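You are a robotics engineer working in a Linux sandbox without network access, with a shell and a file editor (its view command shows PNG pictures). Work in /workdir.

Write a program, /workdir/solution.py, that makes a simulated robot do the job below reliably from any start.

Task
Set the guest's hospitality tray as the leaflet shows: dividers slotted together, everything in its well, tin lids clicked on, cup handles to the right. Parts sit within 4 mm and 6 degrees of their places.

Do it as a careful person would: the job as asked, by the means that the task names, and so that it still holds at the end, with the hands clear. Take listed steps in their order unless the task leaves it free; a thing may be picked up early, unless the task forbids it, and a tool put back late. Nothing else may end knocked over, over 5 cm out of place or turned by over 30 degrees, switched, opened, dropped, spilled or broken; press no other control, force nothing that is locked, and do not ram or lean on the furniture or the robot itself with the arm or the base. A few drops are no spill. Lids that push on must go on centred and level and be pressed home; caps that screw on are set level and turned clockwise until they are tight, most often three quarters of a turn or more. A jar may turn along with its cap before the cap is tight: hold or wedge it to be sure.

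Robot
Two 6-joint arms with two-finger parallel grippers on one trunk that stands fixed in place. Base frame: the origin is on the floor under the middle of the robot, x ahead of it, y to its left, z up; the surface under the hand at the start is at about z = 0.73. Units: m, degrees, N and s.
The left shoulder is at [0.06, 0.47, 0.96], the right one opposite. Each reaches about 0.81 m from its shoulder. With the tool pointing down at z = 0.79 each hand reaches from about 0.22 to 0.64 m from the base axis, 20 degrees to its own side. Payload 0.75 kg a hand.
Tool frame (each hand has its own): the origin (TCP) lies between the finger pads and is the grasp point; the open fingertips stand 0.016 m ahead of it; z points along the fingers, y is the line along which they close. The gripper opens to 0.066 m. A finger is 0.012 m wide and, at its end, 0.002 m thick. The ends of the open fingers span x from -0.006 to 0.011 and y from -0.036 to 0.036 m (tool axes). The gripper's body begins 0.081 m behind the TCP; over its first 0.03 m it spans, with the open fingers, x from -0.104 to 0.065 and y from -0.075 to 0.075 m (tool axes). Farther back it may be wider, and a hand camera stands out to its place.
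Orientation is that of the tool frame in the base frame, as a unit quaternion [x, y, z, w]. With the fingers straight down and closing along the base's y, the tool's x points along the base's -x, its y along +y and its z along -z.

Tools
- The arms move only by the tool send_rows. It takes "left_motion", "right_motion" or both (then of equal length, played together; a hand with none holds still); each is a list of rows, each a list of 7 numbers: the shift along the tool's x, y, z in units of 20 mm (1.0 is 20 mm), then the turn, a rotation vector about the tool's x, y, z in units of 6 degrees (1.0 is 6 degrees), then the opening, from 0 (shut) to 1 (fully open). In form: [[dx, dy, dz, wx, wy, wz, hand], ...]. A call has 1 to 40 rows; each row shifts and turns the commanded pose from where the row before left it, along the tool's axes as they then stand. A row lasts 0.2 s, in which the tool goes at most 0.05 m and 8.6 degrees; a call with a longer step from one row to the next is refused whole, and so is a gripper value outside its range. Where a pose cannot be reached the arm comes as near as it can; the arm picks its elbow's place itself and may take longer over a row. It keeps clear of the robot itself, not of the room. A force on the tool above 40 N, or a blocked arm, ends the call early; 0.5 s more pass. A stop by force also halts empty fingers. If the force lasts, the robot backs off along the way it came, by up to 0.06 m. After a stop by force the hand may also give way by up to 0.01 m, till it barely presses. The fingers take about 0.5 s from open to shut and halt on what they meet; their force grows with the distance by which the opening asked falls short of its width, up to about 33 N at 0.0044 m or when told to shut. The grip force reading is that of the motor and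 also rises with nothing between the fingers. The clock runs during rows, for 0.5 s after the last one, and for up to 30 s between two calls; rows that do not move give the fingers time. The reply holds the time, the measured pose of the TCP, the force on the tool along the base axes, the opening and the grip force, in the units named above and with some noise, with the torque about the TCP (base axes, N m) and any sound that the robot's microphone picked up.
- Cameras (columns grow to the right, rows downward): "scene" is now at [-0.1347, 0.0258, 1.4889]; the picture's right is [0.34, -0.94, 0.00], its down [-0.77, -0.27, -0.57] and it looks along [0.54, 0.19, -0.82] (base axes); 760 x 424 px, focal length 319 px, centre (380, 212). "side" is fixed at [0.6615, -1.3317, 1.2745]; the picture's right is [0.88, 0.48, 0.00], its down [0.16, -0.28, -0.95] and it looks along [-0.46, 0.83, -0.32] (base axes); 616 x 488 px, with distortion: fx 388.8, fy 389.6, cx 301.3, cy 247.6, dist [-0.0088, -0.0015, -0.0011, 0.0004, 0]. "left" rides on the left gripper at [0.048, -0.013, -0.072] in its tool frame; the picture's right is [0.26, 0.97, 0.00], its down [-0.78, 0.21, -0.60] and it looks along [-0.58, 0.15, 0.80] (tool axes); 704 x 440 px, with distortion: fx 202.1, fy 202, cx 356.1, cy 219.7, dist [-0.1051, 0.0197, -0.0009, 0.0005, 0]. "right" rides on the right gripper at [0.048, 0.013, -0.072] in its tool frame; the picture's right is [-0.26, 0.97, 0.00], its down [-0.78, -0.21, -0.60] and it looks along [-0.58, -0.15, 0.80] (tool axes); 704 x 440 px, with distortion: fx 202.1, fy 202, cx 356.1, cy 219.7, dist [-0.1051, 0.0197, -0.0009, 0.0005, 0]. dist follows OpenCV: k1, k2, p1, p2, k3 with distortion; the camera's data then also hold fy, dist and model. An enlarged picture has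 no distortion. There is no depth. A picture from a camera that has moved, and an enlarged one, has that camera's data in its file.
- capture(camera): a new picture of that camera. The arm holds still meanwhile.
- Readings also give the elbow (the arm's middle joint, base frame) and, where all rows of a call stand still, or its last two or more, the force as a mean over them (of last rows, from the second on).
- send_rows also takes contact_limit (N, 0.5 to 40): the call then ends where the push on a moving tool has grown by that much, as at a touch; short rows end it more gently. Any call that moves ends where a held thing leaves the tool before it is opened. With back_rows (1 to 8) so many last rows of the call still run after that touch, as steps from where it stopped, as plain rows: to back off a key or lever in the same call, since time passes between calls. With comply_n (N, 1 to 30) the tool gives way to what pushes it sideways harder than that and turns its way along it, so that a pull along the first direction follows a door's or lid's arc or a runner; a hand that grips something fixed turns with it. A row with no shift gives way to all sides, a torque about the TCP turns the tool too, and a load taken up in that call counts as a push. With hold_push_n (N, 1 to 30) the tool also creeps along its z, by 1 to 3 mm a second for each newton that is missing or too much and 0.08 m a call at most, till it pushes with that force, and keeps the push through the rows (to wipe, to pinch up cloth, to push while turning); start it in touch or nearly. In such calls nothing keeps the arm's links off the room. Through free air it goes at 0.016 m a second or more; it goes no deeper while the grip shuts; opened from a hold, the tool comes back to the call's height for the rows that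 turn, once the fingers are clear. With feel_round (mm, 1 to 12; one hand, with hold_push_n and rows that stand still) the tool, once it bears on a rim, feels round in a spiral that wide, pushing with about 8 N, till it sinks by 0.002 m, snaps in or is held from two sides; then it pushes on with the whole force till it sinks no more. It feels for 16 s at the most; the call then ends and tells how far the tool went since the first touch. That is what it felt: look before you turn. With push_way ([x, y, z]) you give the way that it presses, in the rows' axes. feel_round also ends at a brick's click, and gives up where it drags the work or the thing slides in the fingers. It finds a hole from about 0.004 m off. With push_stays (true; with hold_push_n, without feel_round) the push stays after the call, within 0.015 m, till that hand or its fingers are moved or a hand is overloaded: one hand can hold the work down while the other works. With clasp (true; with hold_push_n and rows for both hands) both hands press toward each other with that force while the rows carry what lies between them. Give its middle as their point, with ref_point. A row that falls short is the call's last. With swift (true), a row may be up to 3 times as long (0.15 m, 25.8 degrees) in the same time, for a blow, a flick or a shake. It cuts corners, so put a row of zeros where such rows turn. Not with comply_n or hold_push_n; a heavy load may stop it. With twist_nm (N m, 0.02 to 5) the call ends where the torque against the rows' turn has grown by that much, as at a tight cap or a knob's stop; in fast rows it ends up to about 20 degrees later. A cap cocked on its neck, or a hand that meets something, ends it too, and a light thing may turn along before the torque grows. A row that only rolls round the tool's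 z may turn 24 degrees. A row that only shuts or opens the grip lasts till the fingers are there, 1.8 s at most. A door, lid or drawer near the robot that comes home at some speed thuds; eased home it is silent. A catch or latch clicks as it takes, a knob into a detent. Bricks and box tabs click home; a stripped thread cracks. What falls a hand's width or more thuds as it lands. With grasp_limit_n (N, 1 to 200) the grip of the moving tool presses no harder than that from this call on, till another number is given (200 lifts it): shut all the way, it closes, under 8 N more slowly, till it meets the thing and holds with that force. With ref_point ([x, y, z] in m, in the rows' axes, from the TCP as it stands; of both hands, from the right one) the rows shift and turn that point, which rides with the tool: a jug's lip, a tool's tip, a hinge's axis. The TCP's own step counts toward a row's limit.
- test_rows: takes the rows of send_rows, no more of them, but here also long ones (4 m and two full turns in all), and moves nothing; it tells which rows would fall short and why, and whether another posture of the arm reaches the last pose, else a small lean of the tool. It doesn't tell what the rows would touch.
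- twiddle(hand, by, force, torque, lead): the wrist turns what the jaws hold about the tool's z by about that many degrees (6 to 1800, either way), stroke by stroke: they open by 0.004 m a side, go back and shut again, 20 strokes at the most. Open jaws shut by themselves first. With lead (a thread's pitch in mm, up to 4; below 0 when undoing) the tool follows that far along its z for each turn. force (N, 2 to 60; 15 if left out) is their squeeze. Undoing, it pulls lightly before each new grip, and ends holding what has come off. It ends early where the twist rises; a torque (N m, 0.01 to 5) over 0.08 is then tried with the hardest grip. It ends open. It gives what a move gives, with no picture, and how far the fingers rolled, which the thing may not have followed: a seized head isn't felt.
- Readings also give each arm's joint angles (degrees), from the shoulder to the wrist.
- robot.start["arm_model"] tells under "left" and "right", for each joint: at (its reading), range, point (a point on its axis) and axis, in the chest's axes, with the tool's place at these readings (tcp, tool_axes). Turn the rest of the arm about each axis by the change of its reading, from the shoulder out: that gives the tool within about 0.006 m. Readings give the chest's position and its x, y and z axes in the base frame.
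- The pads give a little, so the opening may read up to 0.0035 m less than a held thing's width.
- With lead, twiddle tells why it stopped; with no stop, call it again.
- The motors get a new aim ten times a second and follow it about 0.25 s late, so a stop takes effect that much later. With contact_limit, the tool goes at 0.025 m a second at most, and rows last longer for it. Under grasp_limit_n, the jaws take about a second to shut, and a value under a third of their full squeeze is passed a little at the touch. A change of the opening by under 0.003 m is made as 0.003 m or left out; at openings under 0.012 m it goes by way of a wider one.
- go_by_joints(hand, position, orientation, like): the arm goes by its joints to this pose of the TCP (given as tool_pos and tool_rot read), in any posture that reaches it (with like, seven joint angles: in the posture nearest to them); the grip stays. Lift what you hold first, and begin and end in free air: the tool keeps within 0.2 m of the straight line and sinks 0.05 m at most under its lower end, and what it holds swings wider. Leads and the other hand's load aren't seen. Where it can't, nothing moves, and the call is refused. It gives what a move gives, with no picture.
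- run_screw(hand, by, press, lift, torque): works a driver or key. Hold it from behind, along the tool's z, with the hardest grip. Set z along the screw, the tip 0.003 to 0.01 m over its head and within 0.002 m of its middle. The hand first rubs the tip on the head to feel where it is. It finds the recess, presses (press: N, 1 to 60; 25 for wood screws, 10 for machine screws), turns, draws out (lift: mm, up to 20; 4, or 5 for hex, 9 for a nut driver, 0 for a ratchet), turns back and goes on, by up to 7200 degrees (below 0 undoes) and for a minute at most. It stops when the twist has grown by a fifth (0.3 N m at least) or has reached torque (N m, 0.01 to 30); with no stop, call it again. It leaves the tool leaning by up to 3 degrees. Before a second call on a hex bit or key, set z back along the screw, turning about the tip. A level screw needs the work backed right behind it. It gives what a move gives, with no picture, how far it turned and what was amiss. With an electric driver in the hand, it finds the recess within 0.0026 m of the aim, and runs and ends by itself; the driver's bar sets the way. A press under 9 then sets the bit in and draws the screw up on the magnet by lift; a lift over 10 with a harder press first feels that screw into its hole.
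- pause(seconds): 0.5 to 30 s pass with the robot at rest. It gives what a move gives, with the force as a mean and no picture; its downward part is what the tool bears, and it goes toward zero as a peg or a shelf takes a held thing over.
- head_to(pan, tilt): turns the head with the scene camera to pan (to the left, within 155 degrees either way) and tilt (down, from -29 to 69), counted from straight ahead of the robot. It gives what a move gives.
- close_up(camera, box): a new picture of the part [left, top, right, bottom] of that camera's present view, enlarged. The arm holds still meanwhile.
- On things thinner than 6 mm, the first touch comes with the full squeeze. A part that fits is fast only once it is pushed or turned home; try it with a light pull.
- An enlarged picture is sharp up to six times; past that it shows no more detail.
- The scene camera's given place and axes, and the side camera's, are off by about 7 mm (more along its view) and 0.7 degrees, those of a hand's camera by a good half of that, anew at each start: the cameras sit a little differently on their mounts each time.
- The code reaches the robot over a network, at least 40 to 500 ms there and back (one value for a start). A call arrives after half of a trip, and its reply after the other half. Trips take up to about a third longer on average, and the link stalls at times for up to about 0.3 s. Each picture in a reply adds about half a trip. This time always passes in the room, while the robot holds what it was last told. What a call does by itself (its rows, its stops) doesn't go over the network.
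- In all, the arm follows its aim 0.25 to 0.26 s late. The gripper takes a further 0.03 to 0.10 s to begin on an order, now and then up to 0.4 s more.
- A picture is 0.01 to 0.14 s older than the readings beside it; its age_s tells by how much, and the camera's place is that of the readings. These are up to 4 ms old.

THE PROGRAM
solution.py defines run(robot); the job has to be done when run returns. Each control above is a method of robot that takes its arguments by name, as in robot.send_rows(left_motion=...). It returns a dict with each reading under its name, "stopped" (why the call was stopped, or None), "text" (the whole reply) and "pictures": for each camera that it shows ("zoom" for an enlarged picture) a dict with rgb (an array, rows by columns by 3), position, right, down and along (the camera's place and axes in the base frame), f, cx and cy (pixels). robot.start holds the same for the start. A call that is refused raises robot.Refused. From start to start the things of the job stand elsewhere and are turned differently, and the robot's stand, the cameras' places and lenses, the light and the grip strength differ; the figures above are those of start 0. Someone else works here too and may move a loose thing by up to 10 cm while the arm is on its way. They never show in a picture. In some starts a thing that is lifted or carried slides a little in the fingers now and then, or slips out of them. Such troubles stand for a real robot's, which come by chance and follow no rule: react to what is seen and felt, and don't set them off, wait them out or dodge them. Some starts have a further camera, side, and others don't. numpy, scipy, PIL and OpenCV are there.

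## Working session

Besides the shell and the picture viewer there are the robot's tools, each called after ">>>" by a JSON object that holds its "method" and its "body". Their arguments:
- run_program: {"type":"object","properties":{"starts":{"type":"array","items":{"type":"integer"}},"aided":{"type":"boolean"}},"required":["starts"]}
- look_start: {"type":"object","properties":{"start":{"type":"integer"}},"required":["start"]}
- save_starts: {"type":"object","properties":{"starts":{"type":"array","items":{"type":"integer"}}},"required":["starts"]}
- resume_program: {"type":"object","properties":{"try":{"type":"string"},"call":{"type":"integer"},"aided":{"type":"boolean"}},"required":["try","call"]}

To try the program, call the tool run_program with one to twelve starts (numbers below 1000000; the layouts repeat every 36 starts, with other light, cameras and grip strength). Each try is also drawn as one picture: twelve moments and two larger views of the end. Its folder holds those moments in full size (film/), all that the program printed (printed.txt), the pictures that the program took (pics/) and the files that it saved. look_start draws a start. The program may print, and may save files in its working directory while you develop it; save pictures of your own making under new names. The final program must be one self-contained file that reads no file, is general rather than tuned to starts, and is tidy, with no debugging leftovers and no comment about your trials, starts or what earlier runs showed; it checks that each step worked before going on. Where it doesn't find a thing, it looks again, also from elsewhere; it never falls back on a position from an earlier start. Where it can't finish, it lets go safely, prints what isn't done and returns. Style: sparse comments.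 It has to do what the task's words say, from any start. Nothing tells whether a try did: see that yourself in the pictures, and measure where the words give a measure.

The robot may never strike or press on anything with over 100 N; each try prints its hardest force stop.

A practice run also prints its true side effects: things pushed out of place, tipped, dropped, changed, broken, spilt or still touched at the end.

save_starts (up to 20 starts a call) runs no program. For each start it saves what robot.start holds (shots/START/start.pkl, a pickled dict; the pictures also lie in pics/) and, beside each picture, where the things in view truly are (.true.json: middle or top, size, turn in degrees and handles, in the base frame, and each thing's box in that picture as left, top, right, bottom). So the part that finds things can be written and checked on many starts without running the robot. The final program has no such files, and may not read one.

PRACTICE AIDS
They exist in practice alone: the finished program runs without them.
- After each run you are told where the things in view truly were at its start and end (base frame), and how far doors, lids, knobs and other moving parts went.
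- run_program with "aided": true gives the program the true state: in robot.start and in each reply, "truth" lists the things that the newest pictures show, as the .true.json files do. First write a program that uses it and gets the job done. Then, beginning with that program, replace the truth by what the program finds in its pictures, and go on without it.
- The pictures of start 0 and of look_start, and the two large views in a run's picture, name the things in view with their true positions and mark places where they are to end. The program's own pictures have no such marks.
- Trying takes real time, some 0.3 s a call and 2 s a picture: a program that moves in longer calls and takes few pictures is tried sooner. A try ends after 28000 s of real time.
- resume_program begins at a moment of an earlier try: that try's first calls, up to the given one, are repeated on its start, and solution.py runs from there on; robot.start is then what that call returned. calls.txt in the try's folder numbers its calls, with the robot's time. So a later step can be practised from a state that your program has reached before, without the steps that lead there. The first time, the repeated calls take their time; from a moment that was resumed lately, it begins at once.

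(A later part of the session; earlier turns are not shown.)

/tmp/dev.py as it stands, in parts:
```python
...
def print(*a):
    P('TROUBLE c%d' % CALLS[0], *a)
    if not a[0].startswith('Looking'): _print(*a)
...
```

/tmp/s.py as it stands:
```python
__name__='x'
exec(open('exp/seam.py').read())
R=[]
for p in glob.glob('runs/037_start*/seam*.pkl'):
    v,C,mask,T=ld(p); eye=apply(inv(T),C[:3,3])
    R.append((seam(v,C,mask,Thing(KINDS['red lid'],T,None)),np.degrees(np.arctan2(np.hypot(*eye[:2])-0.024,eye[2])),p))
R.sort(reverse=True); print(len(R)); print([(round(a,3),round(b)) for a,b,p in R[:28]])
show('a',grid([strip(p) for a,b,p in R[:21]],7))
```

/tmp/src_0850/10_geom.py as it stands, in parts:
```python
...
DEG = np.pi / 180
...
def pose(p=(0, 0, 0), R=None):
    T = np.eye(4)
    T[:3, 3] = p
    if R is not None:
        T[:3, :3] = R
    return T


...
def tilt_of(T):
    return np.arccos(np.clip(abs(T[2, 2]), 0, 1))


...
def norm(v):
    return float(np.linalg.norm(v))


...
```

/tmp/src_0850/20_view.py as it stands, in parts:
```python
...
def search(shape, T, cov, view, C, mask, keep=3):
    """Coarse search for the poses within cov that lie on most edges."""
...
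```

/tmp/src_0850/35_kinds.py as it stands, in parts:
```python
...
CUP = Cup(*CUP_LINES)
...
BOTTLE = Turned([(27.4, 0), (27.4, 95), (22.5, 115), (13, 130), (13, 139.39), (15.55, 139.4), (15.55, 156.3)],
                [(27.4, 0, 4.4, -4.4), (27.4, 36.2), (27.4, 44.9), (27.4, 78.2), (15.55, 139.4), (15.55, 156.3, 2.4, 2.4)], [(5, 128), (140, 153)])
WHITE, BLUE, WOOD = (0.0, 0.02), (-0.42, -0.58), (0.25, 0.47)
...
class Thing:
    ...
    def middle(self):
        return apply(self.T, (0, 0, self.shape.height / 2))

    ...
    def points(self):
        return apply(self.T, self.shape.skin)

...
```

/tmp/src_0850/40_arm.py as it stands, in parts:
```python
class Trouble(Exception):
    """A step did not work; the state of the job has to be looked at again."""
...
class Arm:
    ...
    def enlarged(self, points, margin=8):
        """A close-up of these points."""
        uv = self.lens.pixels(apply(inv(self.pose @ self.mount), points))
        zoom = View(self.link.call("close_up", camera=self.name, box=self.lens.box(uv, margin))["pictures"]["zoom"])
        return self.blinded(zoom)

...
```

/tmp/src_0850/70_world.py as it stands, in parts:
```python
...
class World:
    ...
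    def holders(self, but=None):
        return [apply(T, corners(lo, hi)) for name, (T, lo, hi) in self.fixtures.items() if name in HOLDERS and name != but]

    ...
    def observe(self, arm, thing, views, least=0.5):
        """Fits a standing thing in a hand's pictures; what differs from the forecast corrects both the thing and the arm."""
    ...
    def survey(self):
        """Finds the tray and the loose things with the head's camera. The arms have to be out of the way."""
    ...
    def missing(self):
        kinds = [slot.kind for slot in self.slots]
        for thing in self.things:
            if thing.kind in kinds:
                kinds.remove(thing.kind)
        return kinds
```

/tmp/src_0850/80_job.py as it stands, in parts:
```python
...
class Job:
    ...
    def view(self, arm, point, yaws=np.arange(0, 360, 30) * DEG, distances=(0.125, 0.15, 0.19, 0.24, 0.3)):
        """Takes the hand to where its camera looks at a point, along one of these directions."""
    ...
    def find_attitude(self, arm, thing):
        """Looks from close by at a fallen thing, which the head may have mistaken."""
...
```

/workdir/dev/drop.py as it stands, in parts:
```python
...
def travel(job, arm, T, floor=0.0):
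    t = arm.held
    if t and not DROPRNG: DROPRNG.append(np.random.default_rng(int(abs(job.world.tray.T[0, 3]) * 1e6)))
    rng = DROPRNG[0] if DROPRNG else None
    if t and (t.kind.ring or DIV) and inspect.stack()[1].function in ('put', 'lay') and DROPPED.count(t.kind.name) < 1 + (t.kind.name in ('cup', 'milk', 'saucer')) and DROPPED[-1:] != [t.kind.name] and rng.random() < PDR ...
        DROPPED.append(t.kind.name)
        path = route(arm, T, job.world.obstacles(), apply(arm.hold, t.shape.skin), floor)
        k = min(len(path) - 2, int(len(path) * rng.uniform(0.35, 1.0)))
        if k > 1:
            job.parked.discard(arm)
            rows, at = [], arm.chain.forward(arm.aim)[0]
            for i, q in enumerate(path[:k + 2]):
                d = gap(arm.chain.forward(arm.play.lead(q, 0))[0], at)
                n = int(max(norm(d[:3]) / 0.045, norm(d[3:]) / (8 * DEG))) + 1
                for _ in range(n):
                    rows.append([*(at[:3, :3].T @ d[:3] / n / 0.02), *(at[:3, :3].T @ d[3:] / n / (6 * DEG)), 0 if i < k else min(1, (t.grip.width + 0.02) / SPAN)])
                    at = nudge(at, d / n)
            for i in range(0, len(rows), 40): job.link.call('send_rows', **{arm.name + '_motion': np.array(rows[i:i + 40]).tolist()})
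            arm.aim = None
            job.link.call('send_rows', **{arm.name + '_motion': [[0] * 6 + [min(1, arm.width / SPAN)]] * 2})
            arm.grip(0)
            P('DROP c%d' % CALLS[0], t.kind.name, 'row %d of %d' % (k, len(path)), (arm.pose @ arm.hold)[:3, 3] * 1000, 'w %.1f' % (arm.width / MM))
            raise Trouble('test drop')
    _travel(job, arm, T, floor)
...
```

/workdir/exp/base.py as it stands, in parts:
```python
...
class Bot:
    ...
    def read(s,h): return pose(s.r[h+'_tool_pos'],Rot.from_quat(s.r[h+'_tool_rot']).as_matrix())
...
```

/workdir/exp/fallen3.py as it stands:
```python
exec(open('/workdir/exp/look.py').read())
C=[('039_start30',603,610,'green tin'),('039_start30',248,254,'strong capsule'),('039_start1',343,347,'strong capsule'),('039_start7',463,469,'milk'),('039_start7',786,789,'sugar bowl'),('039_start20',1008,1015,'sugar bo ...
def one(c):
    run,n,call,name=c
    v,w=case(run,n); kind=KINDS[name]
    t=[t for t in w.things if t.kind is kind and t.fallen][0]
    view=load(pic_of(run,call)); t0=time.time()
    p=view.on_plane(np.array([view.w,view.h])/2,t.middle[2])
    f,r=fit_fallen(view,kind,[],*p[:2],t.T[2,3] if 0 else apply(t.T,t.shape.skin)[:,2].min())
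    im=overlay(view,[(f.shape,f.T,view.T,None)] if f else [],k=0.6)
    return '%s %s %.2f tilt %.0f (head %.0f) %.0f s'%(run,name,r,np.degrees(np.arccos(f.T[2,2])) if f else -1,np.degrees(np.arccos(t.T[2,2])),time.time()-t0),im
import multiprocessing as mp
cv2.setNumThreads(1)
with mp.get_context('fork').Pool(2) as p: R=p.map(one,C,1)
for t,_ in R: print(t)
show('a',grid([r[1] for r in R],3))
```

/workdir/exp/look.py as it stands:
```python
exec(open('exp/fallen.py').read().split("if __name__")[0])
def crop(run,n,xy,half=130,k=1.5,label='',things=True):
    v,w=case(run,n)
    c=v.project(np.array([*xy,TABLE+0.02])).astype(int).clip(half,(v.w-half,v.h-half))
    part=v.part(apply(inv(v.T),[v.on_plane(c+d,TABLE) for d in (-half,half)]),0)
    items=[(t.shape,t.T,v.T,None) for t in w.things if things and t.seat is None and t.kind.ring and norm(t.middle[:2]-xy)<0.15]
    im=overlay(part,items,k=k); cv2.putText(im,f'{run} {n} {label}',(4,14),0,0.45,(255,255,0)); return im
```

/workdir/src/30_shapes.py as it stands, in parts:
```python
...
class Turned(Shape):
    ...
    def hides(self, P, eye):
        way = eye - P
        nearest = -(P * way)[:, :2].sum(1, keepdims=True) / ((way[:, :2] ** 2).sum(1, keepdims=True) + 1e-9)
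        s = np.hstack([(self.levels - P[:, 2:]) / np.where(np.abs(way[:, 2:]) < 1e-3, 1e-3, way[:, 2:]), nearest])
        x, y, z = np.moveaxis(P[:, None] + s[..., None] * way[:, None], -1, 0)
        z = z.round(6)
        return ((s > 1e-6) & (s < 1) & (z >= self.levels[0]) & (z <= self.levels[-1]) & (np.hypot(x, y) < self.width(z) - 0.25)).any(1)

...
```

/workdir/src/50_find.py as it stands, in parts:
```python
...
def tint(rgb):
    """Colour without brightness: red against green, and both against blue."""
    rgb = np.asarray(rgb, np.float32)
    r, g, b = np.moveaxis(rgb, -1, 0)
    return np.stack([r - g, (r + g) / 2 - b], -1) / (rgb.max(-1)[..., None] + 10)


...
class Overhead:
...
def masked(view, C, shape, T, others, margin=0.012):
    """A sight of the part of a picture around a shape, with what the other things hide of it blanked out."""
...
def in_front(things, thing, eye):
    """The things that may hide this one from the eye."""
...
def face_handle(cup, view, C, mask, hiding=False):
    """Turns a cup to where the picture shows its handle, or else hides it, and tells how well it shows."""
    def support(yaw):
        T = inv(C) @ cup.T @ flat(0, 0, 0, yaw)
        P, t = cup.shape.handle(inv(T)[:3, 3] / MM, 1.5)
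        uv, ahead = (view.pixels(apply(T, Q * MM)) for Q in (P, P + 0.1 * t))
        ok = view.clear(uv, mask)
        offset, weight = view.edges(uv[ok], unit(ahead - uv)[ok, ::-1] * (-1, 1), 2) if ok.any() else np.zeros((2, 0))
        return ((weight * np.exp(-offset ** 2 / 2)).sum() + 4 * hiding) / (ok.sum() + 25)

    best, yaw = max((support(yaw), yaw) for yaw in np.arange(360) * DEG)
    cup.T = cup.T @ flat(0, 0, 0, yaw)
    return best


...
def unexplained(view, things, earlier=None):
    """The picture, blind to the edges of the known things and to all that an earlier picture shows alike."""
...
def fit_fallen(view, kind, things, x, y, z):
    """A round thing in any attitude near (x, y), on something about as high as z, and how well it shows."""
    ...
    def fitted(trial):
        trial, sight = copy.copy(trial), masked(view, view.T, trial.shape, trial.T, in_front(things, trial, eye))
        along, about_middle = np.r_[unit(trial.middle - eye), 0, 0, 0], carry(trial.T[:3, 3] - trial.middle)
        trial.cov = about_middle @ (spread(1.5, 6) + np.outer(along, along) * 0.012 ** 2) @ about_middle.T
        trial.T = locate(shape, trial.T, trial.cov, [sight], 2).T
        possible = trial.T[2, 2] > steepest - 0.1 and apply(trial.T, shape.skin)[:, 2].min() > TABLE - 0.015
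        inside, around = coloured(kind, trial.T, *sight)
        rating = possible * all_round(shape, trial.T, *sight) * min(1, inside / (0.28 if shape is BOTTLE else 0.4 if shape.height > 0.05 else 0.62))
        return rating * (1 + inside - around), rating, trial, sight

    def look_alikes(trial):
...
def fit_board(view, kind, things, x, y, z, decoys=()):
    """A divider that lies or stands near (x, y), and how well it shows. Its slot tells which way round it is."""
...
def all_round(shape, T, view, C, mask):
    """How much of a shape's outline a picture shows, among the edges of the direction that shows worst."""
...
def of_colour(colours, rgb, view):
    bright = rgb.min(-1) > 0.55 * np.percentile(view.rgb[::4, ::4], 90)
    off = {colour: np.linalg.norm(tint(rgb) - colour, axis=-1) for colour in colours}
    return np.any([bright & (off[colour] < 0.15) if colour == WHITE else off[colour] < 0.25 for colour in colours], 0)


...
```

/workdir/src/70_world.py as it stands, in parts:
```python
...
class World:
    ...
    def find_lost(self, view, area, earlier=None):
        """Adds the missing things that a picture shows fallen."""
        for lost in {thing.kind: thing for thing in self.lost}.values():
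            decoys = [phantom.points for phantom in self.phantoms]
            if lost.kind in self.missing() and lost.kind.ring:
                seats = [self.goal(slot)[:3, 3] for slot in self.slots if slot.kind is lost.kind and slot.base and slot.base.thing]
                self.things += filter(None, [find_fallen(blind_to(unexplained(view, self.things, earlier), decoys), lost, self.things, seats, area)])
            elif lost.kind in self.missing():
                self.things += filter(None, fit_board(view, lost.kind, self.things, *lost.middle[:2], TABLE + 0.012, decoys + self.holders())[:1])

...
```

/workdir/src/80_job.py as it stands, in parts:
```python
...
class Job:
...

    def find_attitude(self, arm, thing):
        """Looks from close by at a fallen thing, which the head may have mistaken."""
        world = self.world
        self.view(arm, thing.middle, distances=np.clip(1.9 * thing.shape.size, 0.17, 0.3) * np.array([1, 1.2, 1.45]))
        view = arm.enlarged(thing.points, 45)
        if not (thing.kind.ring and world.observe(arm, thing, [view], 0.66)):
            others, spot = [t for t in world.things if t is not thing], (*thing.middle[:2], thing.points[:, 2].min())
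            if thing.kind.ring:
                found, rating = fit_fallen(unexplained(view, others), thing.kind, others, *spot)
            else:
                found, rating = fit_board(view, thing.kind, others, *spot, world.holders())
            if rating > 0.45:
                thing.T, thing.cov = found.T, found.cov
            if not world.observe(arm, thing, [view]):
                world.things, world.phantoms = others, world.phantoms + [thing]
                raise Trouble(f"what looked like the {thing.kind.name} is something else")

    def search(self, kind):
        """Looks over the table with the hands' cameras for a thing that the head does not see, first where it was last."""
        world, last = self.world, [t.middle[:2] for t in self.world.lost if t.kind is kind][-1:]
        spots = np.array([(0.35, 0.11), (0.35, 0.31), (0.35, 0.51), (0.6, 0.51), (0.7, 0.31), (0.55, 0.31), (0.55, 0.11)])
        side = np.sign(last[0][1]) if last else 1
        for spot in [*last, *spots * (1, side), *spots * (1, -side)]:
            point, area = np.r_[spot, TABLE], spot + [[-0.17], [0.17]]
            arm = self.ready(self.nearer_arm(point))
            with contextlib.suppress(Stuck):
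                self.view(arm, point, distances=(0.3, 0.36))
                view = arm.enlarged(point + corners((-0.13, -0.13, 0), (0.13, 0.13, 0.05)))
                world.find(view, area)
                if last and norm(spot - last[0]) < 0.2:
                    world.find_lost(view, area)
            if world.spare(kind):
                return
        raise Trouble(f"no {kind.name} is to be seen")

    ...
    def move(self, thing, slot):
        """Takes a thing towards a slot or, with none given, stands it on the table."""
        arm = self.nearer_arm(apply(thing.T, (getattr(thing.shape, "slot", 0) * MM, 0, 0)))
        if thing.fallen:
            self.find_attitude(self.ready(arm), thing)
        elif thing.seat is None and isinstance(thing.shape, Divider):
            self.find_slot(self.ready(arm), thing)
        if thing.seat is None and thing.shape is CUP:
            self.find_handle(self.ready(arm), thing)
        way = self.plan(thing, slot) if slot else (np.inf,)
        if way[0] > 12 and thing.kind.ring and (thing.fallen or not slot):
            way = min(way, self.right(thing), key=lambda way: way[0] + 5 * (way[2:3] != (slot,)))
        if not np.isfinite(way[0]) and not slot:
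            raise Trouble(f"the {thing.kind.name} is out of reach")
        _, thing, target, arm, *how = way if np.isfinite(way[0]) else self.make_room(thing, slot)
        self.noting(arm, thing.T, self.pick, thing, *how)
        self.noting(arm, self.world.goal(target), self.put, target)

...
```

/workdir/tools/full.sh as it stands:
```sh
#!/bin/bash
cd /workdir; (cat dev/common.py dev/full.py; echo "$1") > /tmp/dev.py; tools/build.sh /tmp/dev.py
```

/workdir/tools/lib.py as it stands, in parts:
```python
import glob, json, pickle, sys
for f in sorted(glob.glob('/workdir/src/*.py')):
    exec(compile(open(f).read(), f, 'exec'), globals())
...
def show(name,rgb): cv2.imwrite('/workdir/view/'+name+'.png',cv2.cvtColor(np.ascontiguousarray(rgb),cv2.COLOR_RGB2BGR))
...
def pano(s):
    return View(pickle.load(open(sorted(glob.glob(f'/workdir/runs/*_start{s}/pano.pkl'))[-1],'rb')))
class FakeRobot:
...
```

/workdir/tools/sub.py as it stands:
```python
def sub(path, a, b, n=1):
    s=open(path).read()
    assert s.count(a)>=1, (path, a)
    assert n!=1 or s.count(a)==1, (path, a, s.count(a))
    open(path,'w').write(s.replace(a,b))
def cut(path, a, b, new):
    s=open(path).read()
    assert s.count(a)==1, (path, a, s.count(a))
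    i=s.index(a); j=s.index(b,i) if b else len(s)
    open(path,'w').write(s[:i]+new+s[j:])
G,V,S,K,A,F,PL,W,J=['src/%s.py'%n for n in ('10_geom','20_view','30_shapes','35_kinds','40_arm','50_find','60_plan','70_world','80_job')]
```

View /workdir/view/a.png

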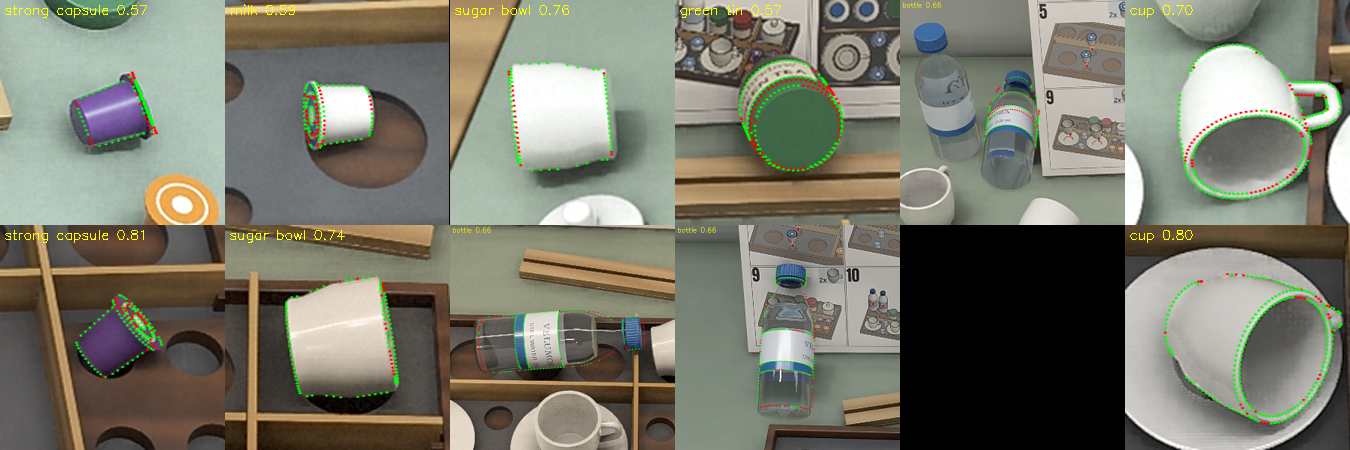

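```bash
cd /workdir; cat > /tmp/e.py <<'EOF'
exec(open('tools/sub.py').read())
sub(F,'''    bright = rgb.min(-1) > 0.55 * np.percentile(view.rgb[::4, ::4], 90)
    off = {colour: np.linalg.norm(tint(rgb) - colour, axis=-1) for colour in colours}
    return np.any([bright & (off[colour] < 0.15) if colour == WHITE else off[colour] < 0.25 for colour in colours], 0)
''','''    """Which pixels have one of these colours, allowing for the cast that the picture's whitest parts show."""
    sample = view.rgb[::4, ::4].reshape(-1, 3)
    cast = (np.median(tint(sample[sample.min(1) >= np.percentile(sample.min(1), 97)]), 0) - WHITE).clip(-0.08, 0.08)
    off = {colour: np.linalg.norm(tint(rgb) - cast * 0.7 - colour, axis=-1) for colour in colours}
    bright = rgb.min(-1) > 0.55 * np.percentile(sample, 90)
    return np.any([bright & (off[colour] < 0.15) if colour == WHITE else off[colour] < 0.25 for colour in colours], 0)
''')
sub(F,'''        rating = possible * all_round(shape, trial.T, *sight) * min(1, inside / (0.28 if shape is BOTTLE else 0.4 if shape.height > 0.05 else 0.62))
        return rating * (1 + inside - around), rating, trial, sight
''','''        due = 0.18 if shape is BOTTLE else 0.4 if shape.height > 0.05 else 0.62
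        rating = possible * all_round(shape, trial.T, *sight) * min(1, inside / due)
        return rating * (1 + min(inside, 1.5 * due) - around * (shape is not BOTTLE)), rating, trial, sight
''')
sub(F,'''    sample = view.rgb[::4, ::4].reshape(-1, 3)
    cast = (np.median(tint(sample[sample.min(1) >= np.percentile(sample.min(1), 97)]), 0)''','''    some = view.rgb[::4, ::4].reshape(-1, 3)
    cast = (np.median(tint(some[some.min(1) >= np.percentile(some.min(1), 97)]), 0)''')
sub(F,'np.percentile(sample, 90)','np.percentile(some, 90)')
EOF
python /tmp/e.py; python - <<'EOF'
s=open('/workdir/exp/fallen3.py').read()
s=s.replace("('039_start20',1616,1622,'cup')]","('039_start20',1616,1622,'cup'),('042_start13',495,502,'cup'),('042_start10',909,0,'bottle')]")
open('/workdir/exp/fallen3.py','w').write(s)
EOF
grep -n "c9[01][0-9]\|c92[0-9]" runs/042_start10/out.txt | grep -v check | head -12;  time python exp/fallen2.py 8 20 21 22
```

```text
537:    straight c900 err [ 0.02 -0.04 -2.36  0.05  0.06 -0.11] F [-5.7  3.8 -4.5] w 6.0
538:   travel c902 left [ 259.9  700.1 1029.8] err [ 0.23  0.48  1.99  0.46 -0.22 -0.18]
541:  FALLEN c909 bottle 0.72 [615.89 258.41 761.91] tilt 91
547:SURVEY c909 missing [] open [2, 3, 4]
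548:   travel c911 left [605.35 316.47 916.73] err [-1.5   0.08  0.    0.16  0.23  0.11]
550:     fit265 c914 milk     m0.52 n52 d [-1.32  0.28 -0.14 -0.   -0.    0.  ] sd [0.63 2.58 0.76]
552:   travel c916 left [605.35 316.47 805.85] err [-0.12 -0.25 -0.3  -0.09  0.27  0.25]
553:     fit266 c917 bottle   m0.37 n195 d [ 7.79  2.13 -8.09  2.21 -1.06 -0.66] sd [0.24 0.69 0.58]
554:     fit267 c917 bottle   m0.40 n204 d [ 6.87  1.85 -7.54  0.17 -0.06 -2.12] sd [0.21 0.73 0.64]
039_start30 bottle [(683, 194, 0.73)] 11 s [695. 192. 754.] tilt 91
042_start11 bottle [(460, 92, 0.66), (470, -17, 0.6), (509, 93, 0.64)] 32 s [457.  48. 768.] tilt 83
042_start13 bottle [(709, 178, 0.42), (563, 165, 0.66), (564, 215, 0.59)] 35 s [574. 165. 789.] tilt 65
042_start10 bottle [(611, 259, 0.8)] 12 s [626. 262. 753.] tilt 91
real	0m47.061s
user	1m32.436s
sys	0m0.466s
```

```bash
cd /workdir; sed -i "s/('042_start10',909,0,'bottle')/('042_start10',909,917,'bottle')/" exp/fallen3.py; time python exp/fallen3.py
```

```text
039_start30 green tin 0.64 tilt 111 (head 123) 19 s
039_start30 strong capsule 0.91 tilt 45 (head 47) 12 s
039_start1 strong capsule 0.92 tilt 81 (head 64) 14 s
039_start7 milk 0.79 tilt 89 (head 85) 12 s
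039_start7 sugar bowl 0.79 tilt 81 (head 79) 15 s
039_start20 sugar bowl 0.92 tilt 78 (head 76) 18 s
039_start20 cup 0.87 tilt 84 (head 85) 13 s
042_start13 cup 0.68 tilt 62 (head 63) 10 s
042_start10 bottle 0.25 tilt 51 (head 91) 13 s
real	1m9.337s
user	2m10.353s
sys	0m3.125s
```

View /workdir/view/a.png

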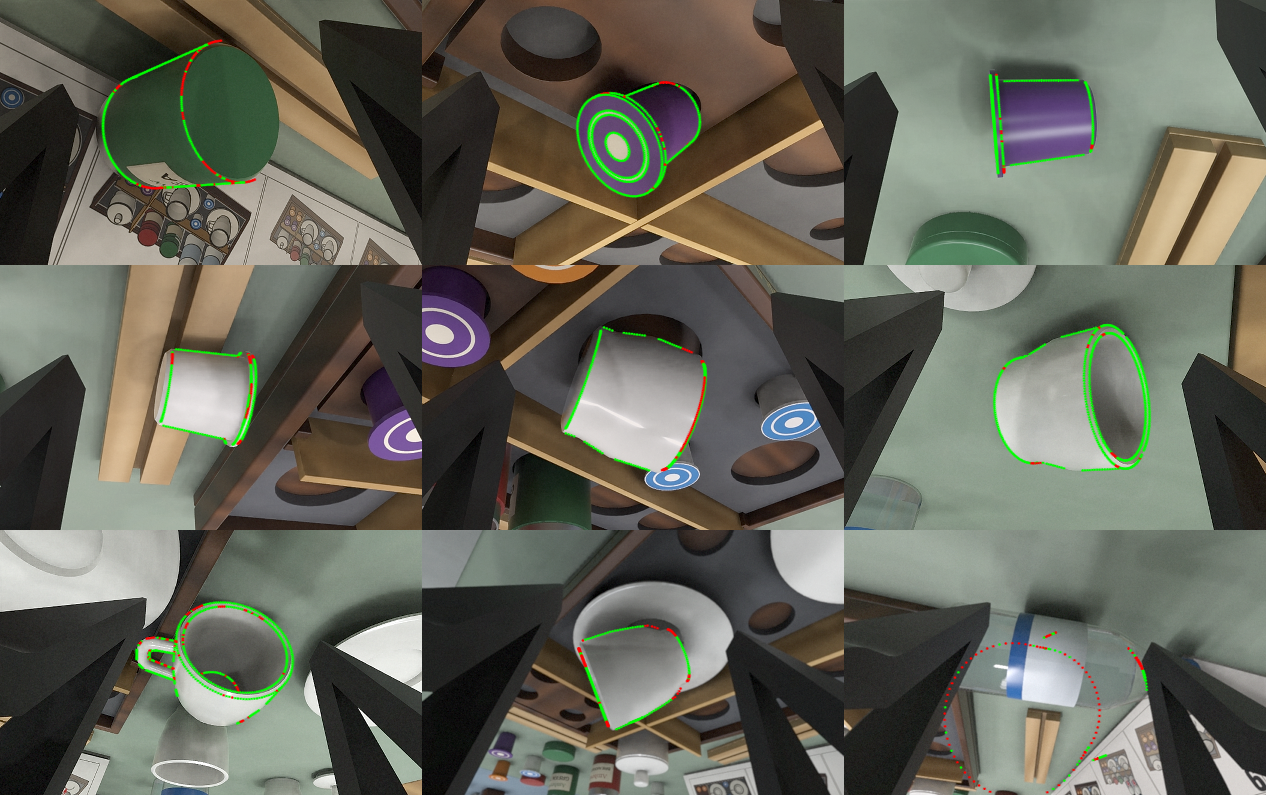

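```bash
cd /workdir; cat > /tmp/e.py <<'EOF'
exec(open('tools/sub.py').read())
sub(S,'(z >= self.levels[0]) &','(z > self.levels[0] + 1.1) &')
sub(F,'''    best, yaw = max((support(yaw), yaw) for yaw in np.arange(360) * DEG)''','''    best, yaw = max((support(yaw) + 0.015 * hiding * np.cos(yaw), yaw) for yaw in np.arange(360) * DEG)''')
cut(J,'''    def find_attitude(''','''    def search(''','''    def find_attitude(self, arm, thing):
        """Looks from close by at a fallen thing, which the head may have mistaken."""
        world, yaws = self.world, np.arange(0, 360, 30) * DEG
        others, spot = [t for t in world.things if t is not thing], (*thing.middle[:2], thing.points[:, 2].min())
        for _ in range(2):
            self.view(arm, thing.middle, yaws, np.clip(1.9 * thing.shape.size, 0.17, 0.3) * np.array([1, 1.2, 1.45]))
            view = arm.enlarged(thing.points, 45)
            if not (thing.kind.ring and world.observe(arm, thing, [view], 0.7)):
                if thing.kind.ring:
                    found, rating = fit_fallen(unexplained(view, others), thing.kind, others, *spot)
                else:
                    found, rating = fit_board(view, thing.kind, others, *spot, world.holders())
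                if rating > 0.45:
                    thing.T, thing.cov = found.T, found.cov
            if world.observe(arm, thing, [view]):
                if thing.shape is CUP:
                    face_handle(thing, *masked(view, arm.pose @ arm.mount, CUP, thing.T, in_front(others, thing, view.T[:3, 3]), 0.025), True)
                return
            yaws = np.arctan2(-arm.pose[1, 0], -arm.pose[0, 0]) + np.arange(60, 301, 30) * DEG
        world.things, world.phantoms = others, world.phantoms + [thing]
        raise Trouble(f"what looked like the {thing.kind.name} is something else")

''')
sub(J,'''        raise Trouble(f"no {kind.name} is to be seen")''','''        world.phantoms = []
        raise Trouble(f"no {kind.name} is to be seen")''')
sub(J,'''        if thing.seat is None and thing.shape is CUP:
            self.find_handle''','''        if thing.seat is None and thing.shape is CUP and tilt_of(thing.T) < 20 * DEG:
            self.find_handle''')
sub(W,'''decoys = [phantom.points for phantom in self.phantoms]''','''decoys = [phantom.points for phantom in self.phantoms if earlier]''')
EOF
python /tmp/e.py; grep -n "def hand_down" -A6 src/*.py; grep -n "def tilt_of" -A3 src/*.py; cat src/60_plan.py
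```

```text
src/40_arm.py:21:def hand_down(yaw, lean=0.0):
src/40_arm.py-22-    """The tool pointing down, leaning by so much towards the side away from its camera, which is the side of yaw."""
src/40_arm.py-23-    return rot((0, 0, yaw)) @ rot((0, np.pi - lean, 0))
src/40_arm.py-24-
src/40_arm.py-25-
src/40_arm.py-26-class Chain:
src/40_arm.py-27-    """Kinematics in plain angles: waist, shoulder from upright, elbow from straight, and the wrist's roll, pitch, roll."""
src/10_geom.py:67:def tilt_of(T):
src/10_geom.py-68-    return np.arccos(np.clip(abs(T[2, 2]), 0, 1))
src/10_geom.py-69-
src/10_geom.py-70-


PAD = np.array([2.5, 0, 8]) * MM
NEAR_RIM = np.array([-53.3, 0, 18]) * MM
TILTS = np.array([(14, 9), (20, 9), (26, 9), (32, 9), (39, 9), (46, 9), (32, 15), (39, 15), (46, 15), (46, 21)]) * DEG


def gripper_points(opening):
    """Spheres (x, y, z, radius) that outline the hand in the tool's frame."""
    half, balls = opening / 2 / MM, []
    levels, backs, fronts, thicks = (-73, -53, -27, -8, 16.7), (-22, -28, -18, -11, -2), (19, 27, 17, 13, 8), (29, 29, 21, 12, 2.4)
    for z in (16.7, 11, 4, -4, -13, -22, -32, -43, -53, -66):
        back, front, thick = (np.interp(z, levels, v) for v in (backs, fronts, thicks))
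        xs, ys = (np.linspace(a, b, int((b - a) / (6 if z > -25 else 14)) + 2) for a, b in ((back, front), (half, half + thick)))
        balls += [(x, s * y, z, 0) for x in xs for y in ys for s in (-1, 1) if x in xs[[0, -1]] or y in ys[[0, -1]]]
    balls += [(x, y, z, 6) for x in (-17, -1, 15) for y in np.linspace(-71, 71, 11) for z in (-77, -95) if x != -1 or abs(y) > 70]
    casing = (14, -98), (14, -122), (-26, -98), (-26, -122), (-52, -124), (-76, -122), (-84, -114), (-100, -109), (-102, -119), (52, -81)
    balls += [(x, y, z, 16) for x, z in casing for y in (-12, 12)] + [(0, 0, z, 37) for z in (-150, -175, -200)]
    return np.array(balls) * MM


class Obstacles:
    """What the arm must keep off: upright cylinders and boxes."""

    def __init__(self, things, fixtures):
        self.cylinders = []
        self.boxes = [(np.eye(4), np.array([-1, -2, 0]), np.array([2, 2, TABLE - 0.005])),
                      (np.eye(4), np.array([-1, -0.62, 0]), np.array([0.185, 0.62, 0.835]))] + list(fixtures)
        for thing in things:
            if thing.kind.name == "tray":
                (ox, oy), (ix, iy) = OUTER, INNER
                parts = [((-ox, -oy, 0), (ox, oy, FOAM - 5)), BLOCK]
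                for s in (-1, 1):
                    parts += [((s * ix, -oy, 0), (s * ox, oy, POSTS)), ((-ox, s * iy, 0), (ox, s * oy, RIM))]
                self.boxes += [(thing.T, *np.sort(np.array(part) * MM, axis=0)) for part in parts]
            elif isinstance(thing.shape, Divider) or tilt_of(thing.T) > 8 * DEG:
                self.boxes.append((thing.T, thing.shape.skin.min(0), thing.shape.skin.max(0)))
            else:
                self.cylinders += [(*apply(thing.T, (x, 0, top)), r) for x, r, top in thing.shape.tiers if r > 0]

    def distance(self, P):
        P = P.astype(np.float32)
        low, high = P.reshape(-1, 3).min(0) - 0.08, P.reshape(-1, 3).max(0) + 0.08
        best = np.full(P.shape[:-1], 0.08, np.float32)
        for x, y, top, r in self.cylinders:
            if low[0] - r < x < high[0] + r and low[1] - r < y < high[1] + r and top > low[2]:
                side, above = np.hypot(P[..., 0] - x, P[..., 1] - y) - r, P[..., 2] - top
                best = np.minimum(best, np.hypot(np.maximum(side, 0), np.maximum(above, 0)) + np.minimum(np.maximum(side, above), 0))
        for T, lo, hi in self.boxes:
            box = apply(T, corners(lo, hi))
            if (box.min(0) < high).all() and (box.max(0) > low).all():
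                d = np.abs((P - apply(T, (lo + hi) / 2).astype(np.float32)) @ T[:3, :3].astype(np.float32)) - ((hi - lo) / 2).astype(np.float32)
                best = np.minimum(best, np.linalg.norm(np.maximum(d, 0), axis=-1) + np.minimum(d.max(-1), 0))
        return best

    def clearance(self, arm, q, opening, load=None):
        """How far the hand, its load (points in the tool's frame) and the forearm keep off, for each set of angles."""
        balls = gripper_points(opening)
        if load is not None:
            balls = np.vstack([balls, np.c_[load, np.zeros(len(load))]])
        T = arm.truly(q)
        elbow, wrist, _ = arm.chain.links(q)
        wrist_now = T[:, :3, 3] - arm.chain.hand * T[:, :3, 2]
        fore = wrist_now[:, None] + (elbow - wrist)[:, None] * np.linspace(0.1, 0.9, 8)[:, None]
        P = np.concatenate([balls[:, :3] @ np.swapaxes(T[:, :3, :3], 1, 2) + T[:, None, :3, 3], fore], 1)
        return (self.distance(P) - np.r_[balls[:, 3], np.full(8, 0.035)]).min(1)


def arm_hulls(arm):
    """Sets of points whose hulls together hold the arm."""
    elbow, _, _ = arm.chain.links(arm.q)
    T, ball = arm.pose, unit(np.vstack([corners((-1, -1, -1), (1, 1, 1)), np.eye(3), -np.eye(3)]))
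    joints = [arm.chain.base + 0.075 * ball, elbow + 0.07 * ball, apply(T, (0, 0, -arm.chain.hand)) + 0.06 * ball]
    hand = gripper_points(arm.width)
    hand = apply(T, (hand[:, None, :3] + (hand[:, None, 3:] + 0.012) * ball).reshape(-1, 3))
    return [np.vstack(pair) for pair in zip(joints, joints[1:] + [hand])]


def lifted(T, dz):
    T = np.array(T)
    T[..., 2, 3] += dz
    return T


class Grasps:
    """The ways to get a grip on a kind of thing: the tool's pose in the thing's frame as it is taken and once it is held."""

    def __init__(self, kind, grip):
        ways = self.rim if kind.shape is SAUCER else self.sides if kind.ring else self.faces if grip.width < 0.01 else self.edges
        self.take, self.keep, self.cost = (np.array(column) for column in zip(*ways(kind, grip)))

    @staticmethod
    def at(point, R):
        return pose(np.array(point) - R @ PAD, R)

    def faces(self, kind, grip):
        reach, edge = kind.shape.radius - 0.011, UP * kind.shape.height
        for x in np.linspace(-reach, reach, 17):
            for yaw, lean in np.array([(a, b) for a in (0, 180) for b in range(-10, 46, 8)]) * DEG:
                keep = self.at((x, 0, grip.height), hand_down(yaw, lean))
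                cost = (x / 0.1) ** 2 + (lean / 0.55) ** 2
                if grip.scoops:
                    for side, tilt in ((a, b * DEG) for a in (1, -1) for b in (15, 27, 38, 44, 50)):
                        yield pose(edge, rot((-side * tilt, 0, 0))) @ pose((0, side * 0.008, -edge[2])) @ keep, keep, cost + 3 * tilt ** 2
                else:
                    for tilt in np.array([0, 3, -3, 6, -6, 10, -10]) * DEG:
                        yield self.at((x, 0, grip.height), rot((tilt, 0, 0)) @ keep[:3, :3]), keep, cost + abs(tilt) / DEG * 1.5

    def edges(self, kind, grip):
        for x in [x * MM for x in range(-75, 76, 15) if abs(x - kind.shape.slot) > 11]:
            for side, yaw, lean in ((a, b * DEG, c * DEG) for a in (1, -1) for b in (0, 180) for c in (0, 12, 24)):
                R = rot((-side * np.pi / 2, 0, 0)) @ hand_down(yaw, lean)
                keep = self.at((x, side * (0.005 * np.sin(lean) - 0.002), grip.height) - R[:, 2] * 0.0087, R)
                yield keep, keep, (x / 0.06) ** 2 + (lean / 0.3) ** 2

    def rim(self, kind, grip):
        for side, pitch in ((a, b * DEG) for a in (1, -1) for b in (36, 40, 44, 48, 52)):
            level = np.array([[0, 0, 1], [side, 0, 0], [0, side, 0]])
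            take, keep = (pose(NEAR_RIM, rot((0, a, 0)) @ level) @ pose((-0.003, side * y, -0.0062)) for a, y in ((pitch, 0.006), (19 * DEG, 0.001)))
            yield take, keep, ((pitch - 38 * DEG) / (8 * DEG)) ** 2

    def sides(self, kind, grip):
        yaws = [0] if kind.round else [a + b for a in range(-50, 51, 10) for b in (0, 180)]
        leans = (*range(54 * (kind.shape.height - grip.height > 0.05), 61, 6), 70, 80, 90, 105, 120)
        for yaw, lean in np.array([(a, b) for a in yaws for b in leans]) * DEG:
            keep = self.at((0, 0, grip.height), hand_down(yaw, lean))
            yield keep, keep, (min(lean, 1) / 0.45) ** 2 + np.sin(yaw) ** 2


def turns(free):
    """The turns about its own axis that are open to a thing."""
    return np.array([flat(0, 0, 0, a * DEG) for a in (range(0, 360, 10) if free else [0])])


def laying(hold, tilts, well):
    """The hand's poses, in a slot's frame, as it lands a tilted saucer on its far side (that of x), lowers the near rim on
    the open lower finger while it pushes the foot to the far wall of the well, and draws back."""
    def saucer(tilt, far):
        R = rot((0, tilt, 0))
        P = np.insert(SAUCER.profile, 1, 0, 1) @ R.T * MM
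        return pose((far - P[-1, 0], 0, max(-P[0, 2], well - P[1:, 2].min())), R)

    land = saucer(tilts[0], 0.054) @ inv(hold)
    R, contact = land[:3, :3], apply(hold, NEAR_RIM)
    contact[1] = -np.sign(R[2, 1]) * 0.007
    steps = np.linspace((tilts[0], 0.053), (tilts[1], 0.0575), int((tilts[0] - tilts[1]) / (6 * DEG)) + 2)[1:]
    path = [pose(apply(saucer(*step), NEAR_RIM) - R @ contact, R) for step in steps]
    return np.array([land, *path, *(pose((-back, 0, 0)) @ path[-1] for back in (0.005, 0.01, 0.016))])


def rate(arm, T, obstacles, opening, rise, least=1.5 * MM):
    """The cost of working at these poses: infinite out of reach or too near something, and rising towards that.

    A hand that already holds its thing makes do with less room than a plan may count on."""
    shape, T = T.shape[:-2], T.reshape(-1, 4, 4)
    q, ease = arm.joints(T), arm.held is not None
    least -= ease * 2 * MM
    room = np.minimum(arm.room(q), arm.room(arm.joints(lifted(T, rise))) + 1 * DEG) + ease * 1.2 * DEG
    cost = np.full(len(T), np.inf)
    ok = np.flatnonzero((room > 0) & (T[:, 2, 2] < -np.cos(64 * DEG)))
    if len(ok):
        clear = np.concatenate([obstacles.clearance(arm, q[part], opening) for part in np.array_split(ok, len(ok) // 150 + 1)])
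        cost[ok] = np.where(clear > least, 6 * np.exp(-(clear - least) / 0.003) + 3 * np.exp(-room[ok] / (2.5 * DEG)), np.inf)
        cost[ok] += 0.15 * (q[ok, 5] - arm.chain.roll) ** 2 + 0.8 * q[ok, 3] ** 2
    return cost.reshape(shape)


def stride(arm, path, step):
    """A path of joint angles cut into rows of at most this length."""
    T = arm.chain.links(path)[2]
    turn = np.arccos(np.clip((np.einsum("nij,nij->n", T[1:, :3, :3], T[:-1, :3, :3]) - 1) / 2, -1, 1))
    shift, bend = np.linalg.norm(np.diff(T[:, :3, 3], axis=0), axis=1), np.abs(np.diff(np.log(np.maximum(path[:, 2], 0.1))))
    length = np.r_[0, np.cumsum(np.maximum.reduce([shift / step, turn / (7 * DEG), bend / 0.1]) + 1e-9)]
    at = np.linspace(0, length[-1], int(length[-1]) + 2)[1:]
    return np.stack([np.interp(at, length, column) for column in path.T], -1)


def route(arm, T, obstacles, load, floor=0.0, margin=16 * MM):
    """The lowest free way to a pose: up, across (at the height `floor` or above) and down, as rows of joint angles."""
    start, best = arm.pose, (-np.inf, None)
    opening = max(arm.width, arm.opening * SPAN)
    for rise, pull in sorted(((a, b) for a in (0, 25, 50, 80, 120, 170, 230) for b in (0, 15, 35, 60)), key=lambda c: c[0] + 3 * c[1]):
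        level = max(min(start[2, 3], T[2, 3]), floor) + rise * MM
        up, down = (arm.within_reach(lifted([A] * 12, np.linspace(0, max(level - A[2, 3], 0), 12))) for A in (start, T))
        up[0], down[0] = arm.q, arm.joints(T)
        s = np.linspace(0, 1, 30)[:, None]
        across = up[-1] + (down[-1] - up[-1]) * s + np.sin(np.pi * s) * np.array([0, -0.55, 1, 0, -0.45, 0]) * pull * DEG
        path = np.vstack([up, across, down[::-1]])
        clear = obstacles.clearance(arm, path, opening, load)
        P = arm.truly(path)[:, :3, 3]
        ends = [min(clear[i], margin) - 1.5 * MM + 0.15 * np.linalg.norm((P - P[i])[:, :2], axis=1) for i in (0, -1)]
        slack = (clear - np.minimum(margin, np.minimum(*ends))).min() + min(0, arm.room(across[1:-1]).min() + 2 * DEG)
        if slack > best[0]:
            best = slack, (up, across, down[::-1])
        if slack >= 0:
            break
    if best[0] < -0.6 * margin:
        raise Stuck(f"the {arm.name} arm has no free way")
    legs = [stride(arm, leg, step) for leg, step in zip(best[1], (0.02, 0.035, 0.02)) if np.abs(leg[-1] - leg[0]).max() > 0.01 * DEG]
    return np.vstack([np.vstack([leg, leg[-1]]) for leg in legs])[:-1] if legs else best[1][2][-1:]
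```

```bash
cd /workdir; cat dev/only.py dev/limit.py; sed -i "s/if t and (t.kind.ring or DIV) and/if t and t.kind.name in WHICH and/" dev/drop.py; tools/full.sh "LIMIT=1500
$(cat dev/limit.py)
ONLY=(0,1,8,10,11,14,16,18,19)
$(cat dev/only.py)
PDROP=0.8
WHICH=('sugar bowl','cup','bottle')
$(cat dev/drop.py)"; ls exp | tr '\n' ' '
```

```text
_lo = leaflet_order
def leaflet_order():
    s = _lo()
    for i, x in enumerate(s):
        if i not in ONLY: x.tries = 99
    return s
_fill = Job.fill
def fill(job, slot):
    if slot.tries > 7 or CALLS[0] > LIMIT: slot.tries = 99; P('TROUBLE c%d GAVE UP' % CALLS[0], slot.kind.name); return
    _fill(job, slot)
Job.fill = fill
2740 solution.py
base.py board.py body.py body2.py bowl.py c4.py c5.py cal2.py cal3.py calib.py col.py cupviews.py divcal.py divreach.py e7.py e8.py e9.py fallen.py fallen2.py fallen3.py field.pkl field.py field2.py fingcal.py handle.py jump.py lash.py leads.py look.py lying.py mask.py noway.py objcal.py plan.py present.py reach.py rep.py rep2.py resurvey.py seam.py seampics.py shapes0.py slides.py sreach.py steps.py steps2.py stiff.py t1.py t2.py tfind.py traycal.py 
```

```bash
cd /workdir; cat > exp/c6.py <<'EOF'
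exec(open('tools/lib.py').read())
import time
def one(s):
    v=pano(s); job=Job(FakeRobot(s)); w=job.world
    job.link.panorama=lambda P: v
    w.overview=lambda view: view
    t0=time.time(); w.survey()
    return s,[k.name for k in w.missing()],len(w.things),'%.0f s'%(time.time()-t0)
import multiprocessing as mp
cv2.setNumThreads(1)
with mp.get_context('fork').Pool(2) as p:
    for r in p.map(one,[int(a) for a in sys.argv[1:]],1): print(r)
EOF
time python exp/c6.py 0 3 14 23 27 32
```

```text
(0, [], 21, '9 s')
(3, [], 21, '9 s')
(14, [], 21, '9 s')
(23, [], 21, '9 s')
(27, ['sugar bowl'], 20, '9 s')
(32, [], 21, '8 s')
real	0m27.334s
user	0m52.646s
sys	0m0.840s
```

```bash
cd /workdir; grep -h "SURVEY" runs/*_start27/out.txt | head -4; sed 's#/workdir/src/#/tmp/src_0850/#' tools/lib.py > /tmp/lib_old.py; sed "s#tools/lib.py#/tmp/lib_old.py#" exp/c6.py > /tmp/c6old.py; python /tmp/c6old.py 27
```

```text
SURVEY c22 missing ['sugar bowl'] open [0, 1, 2]
SURVEY c108 missing ['sugar bowl'] open [0, 1, 2]
SURVEY c709 missing ['sugar bowl'] open [10, 11, 12]
SURVEY c1098 missing [] open [16, 17, 18]
(27, ['sugar bowl'], 20, '6 s')
```

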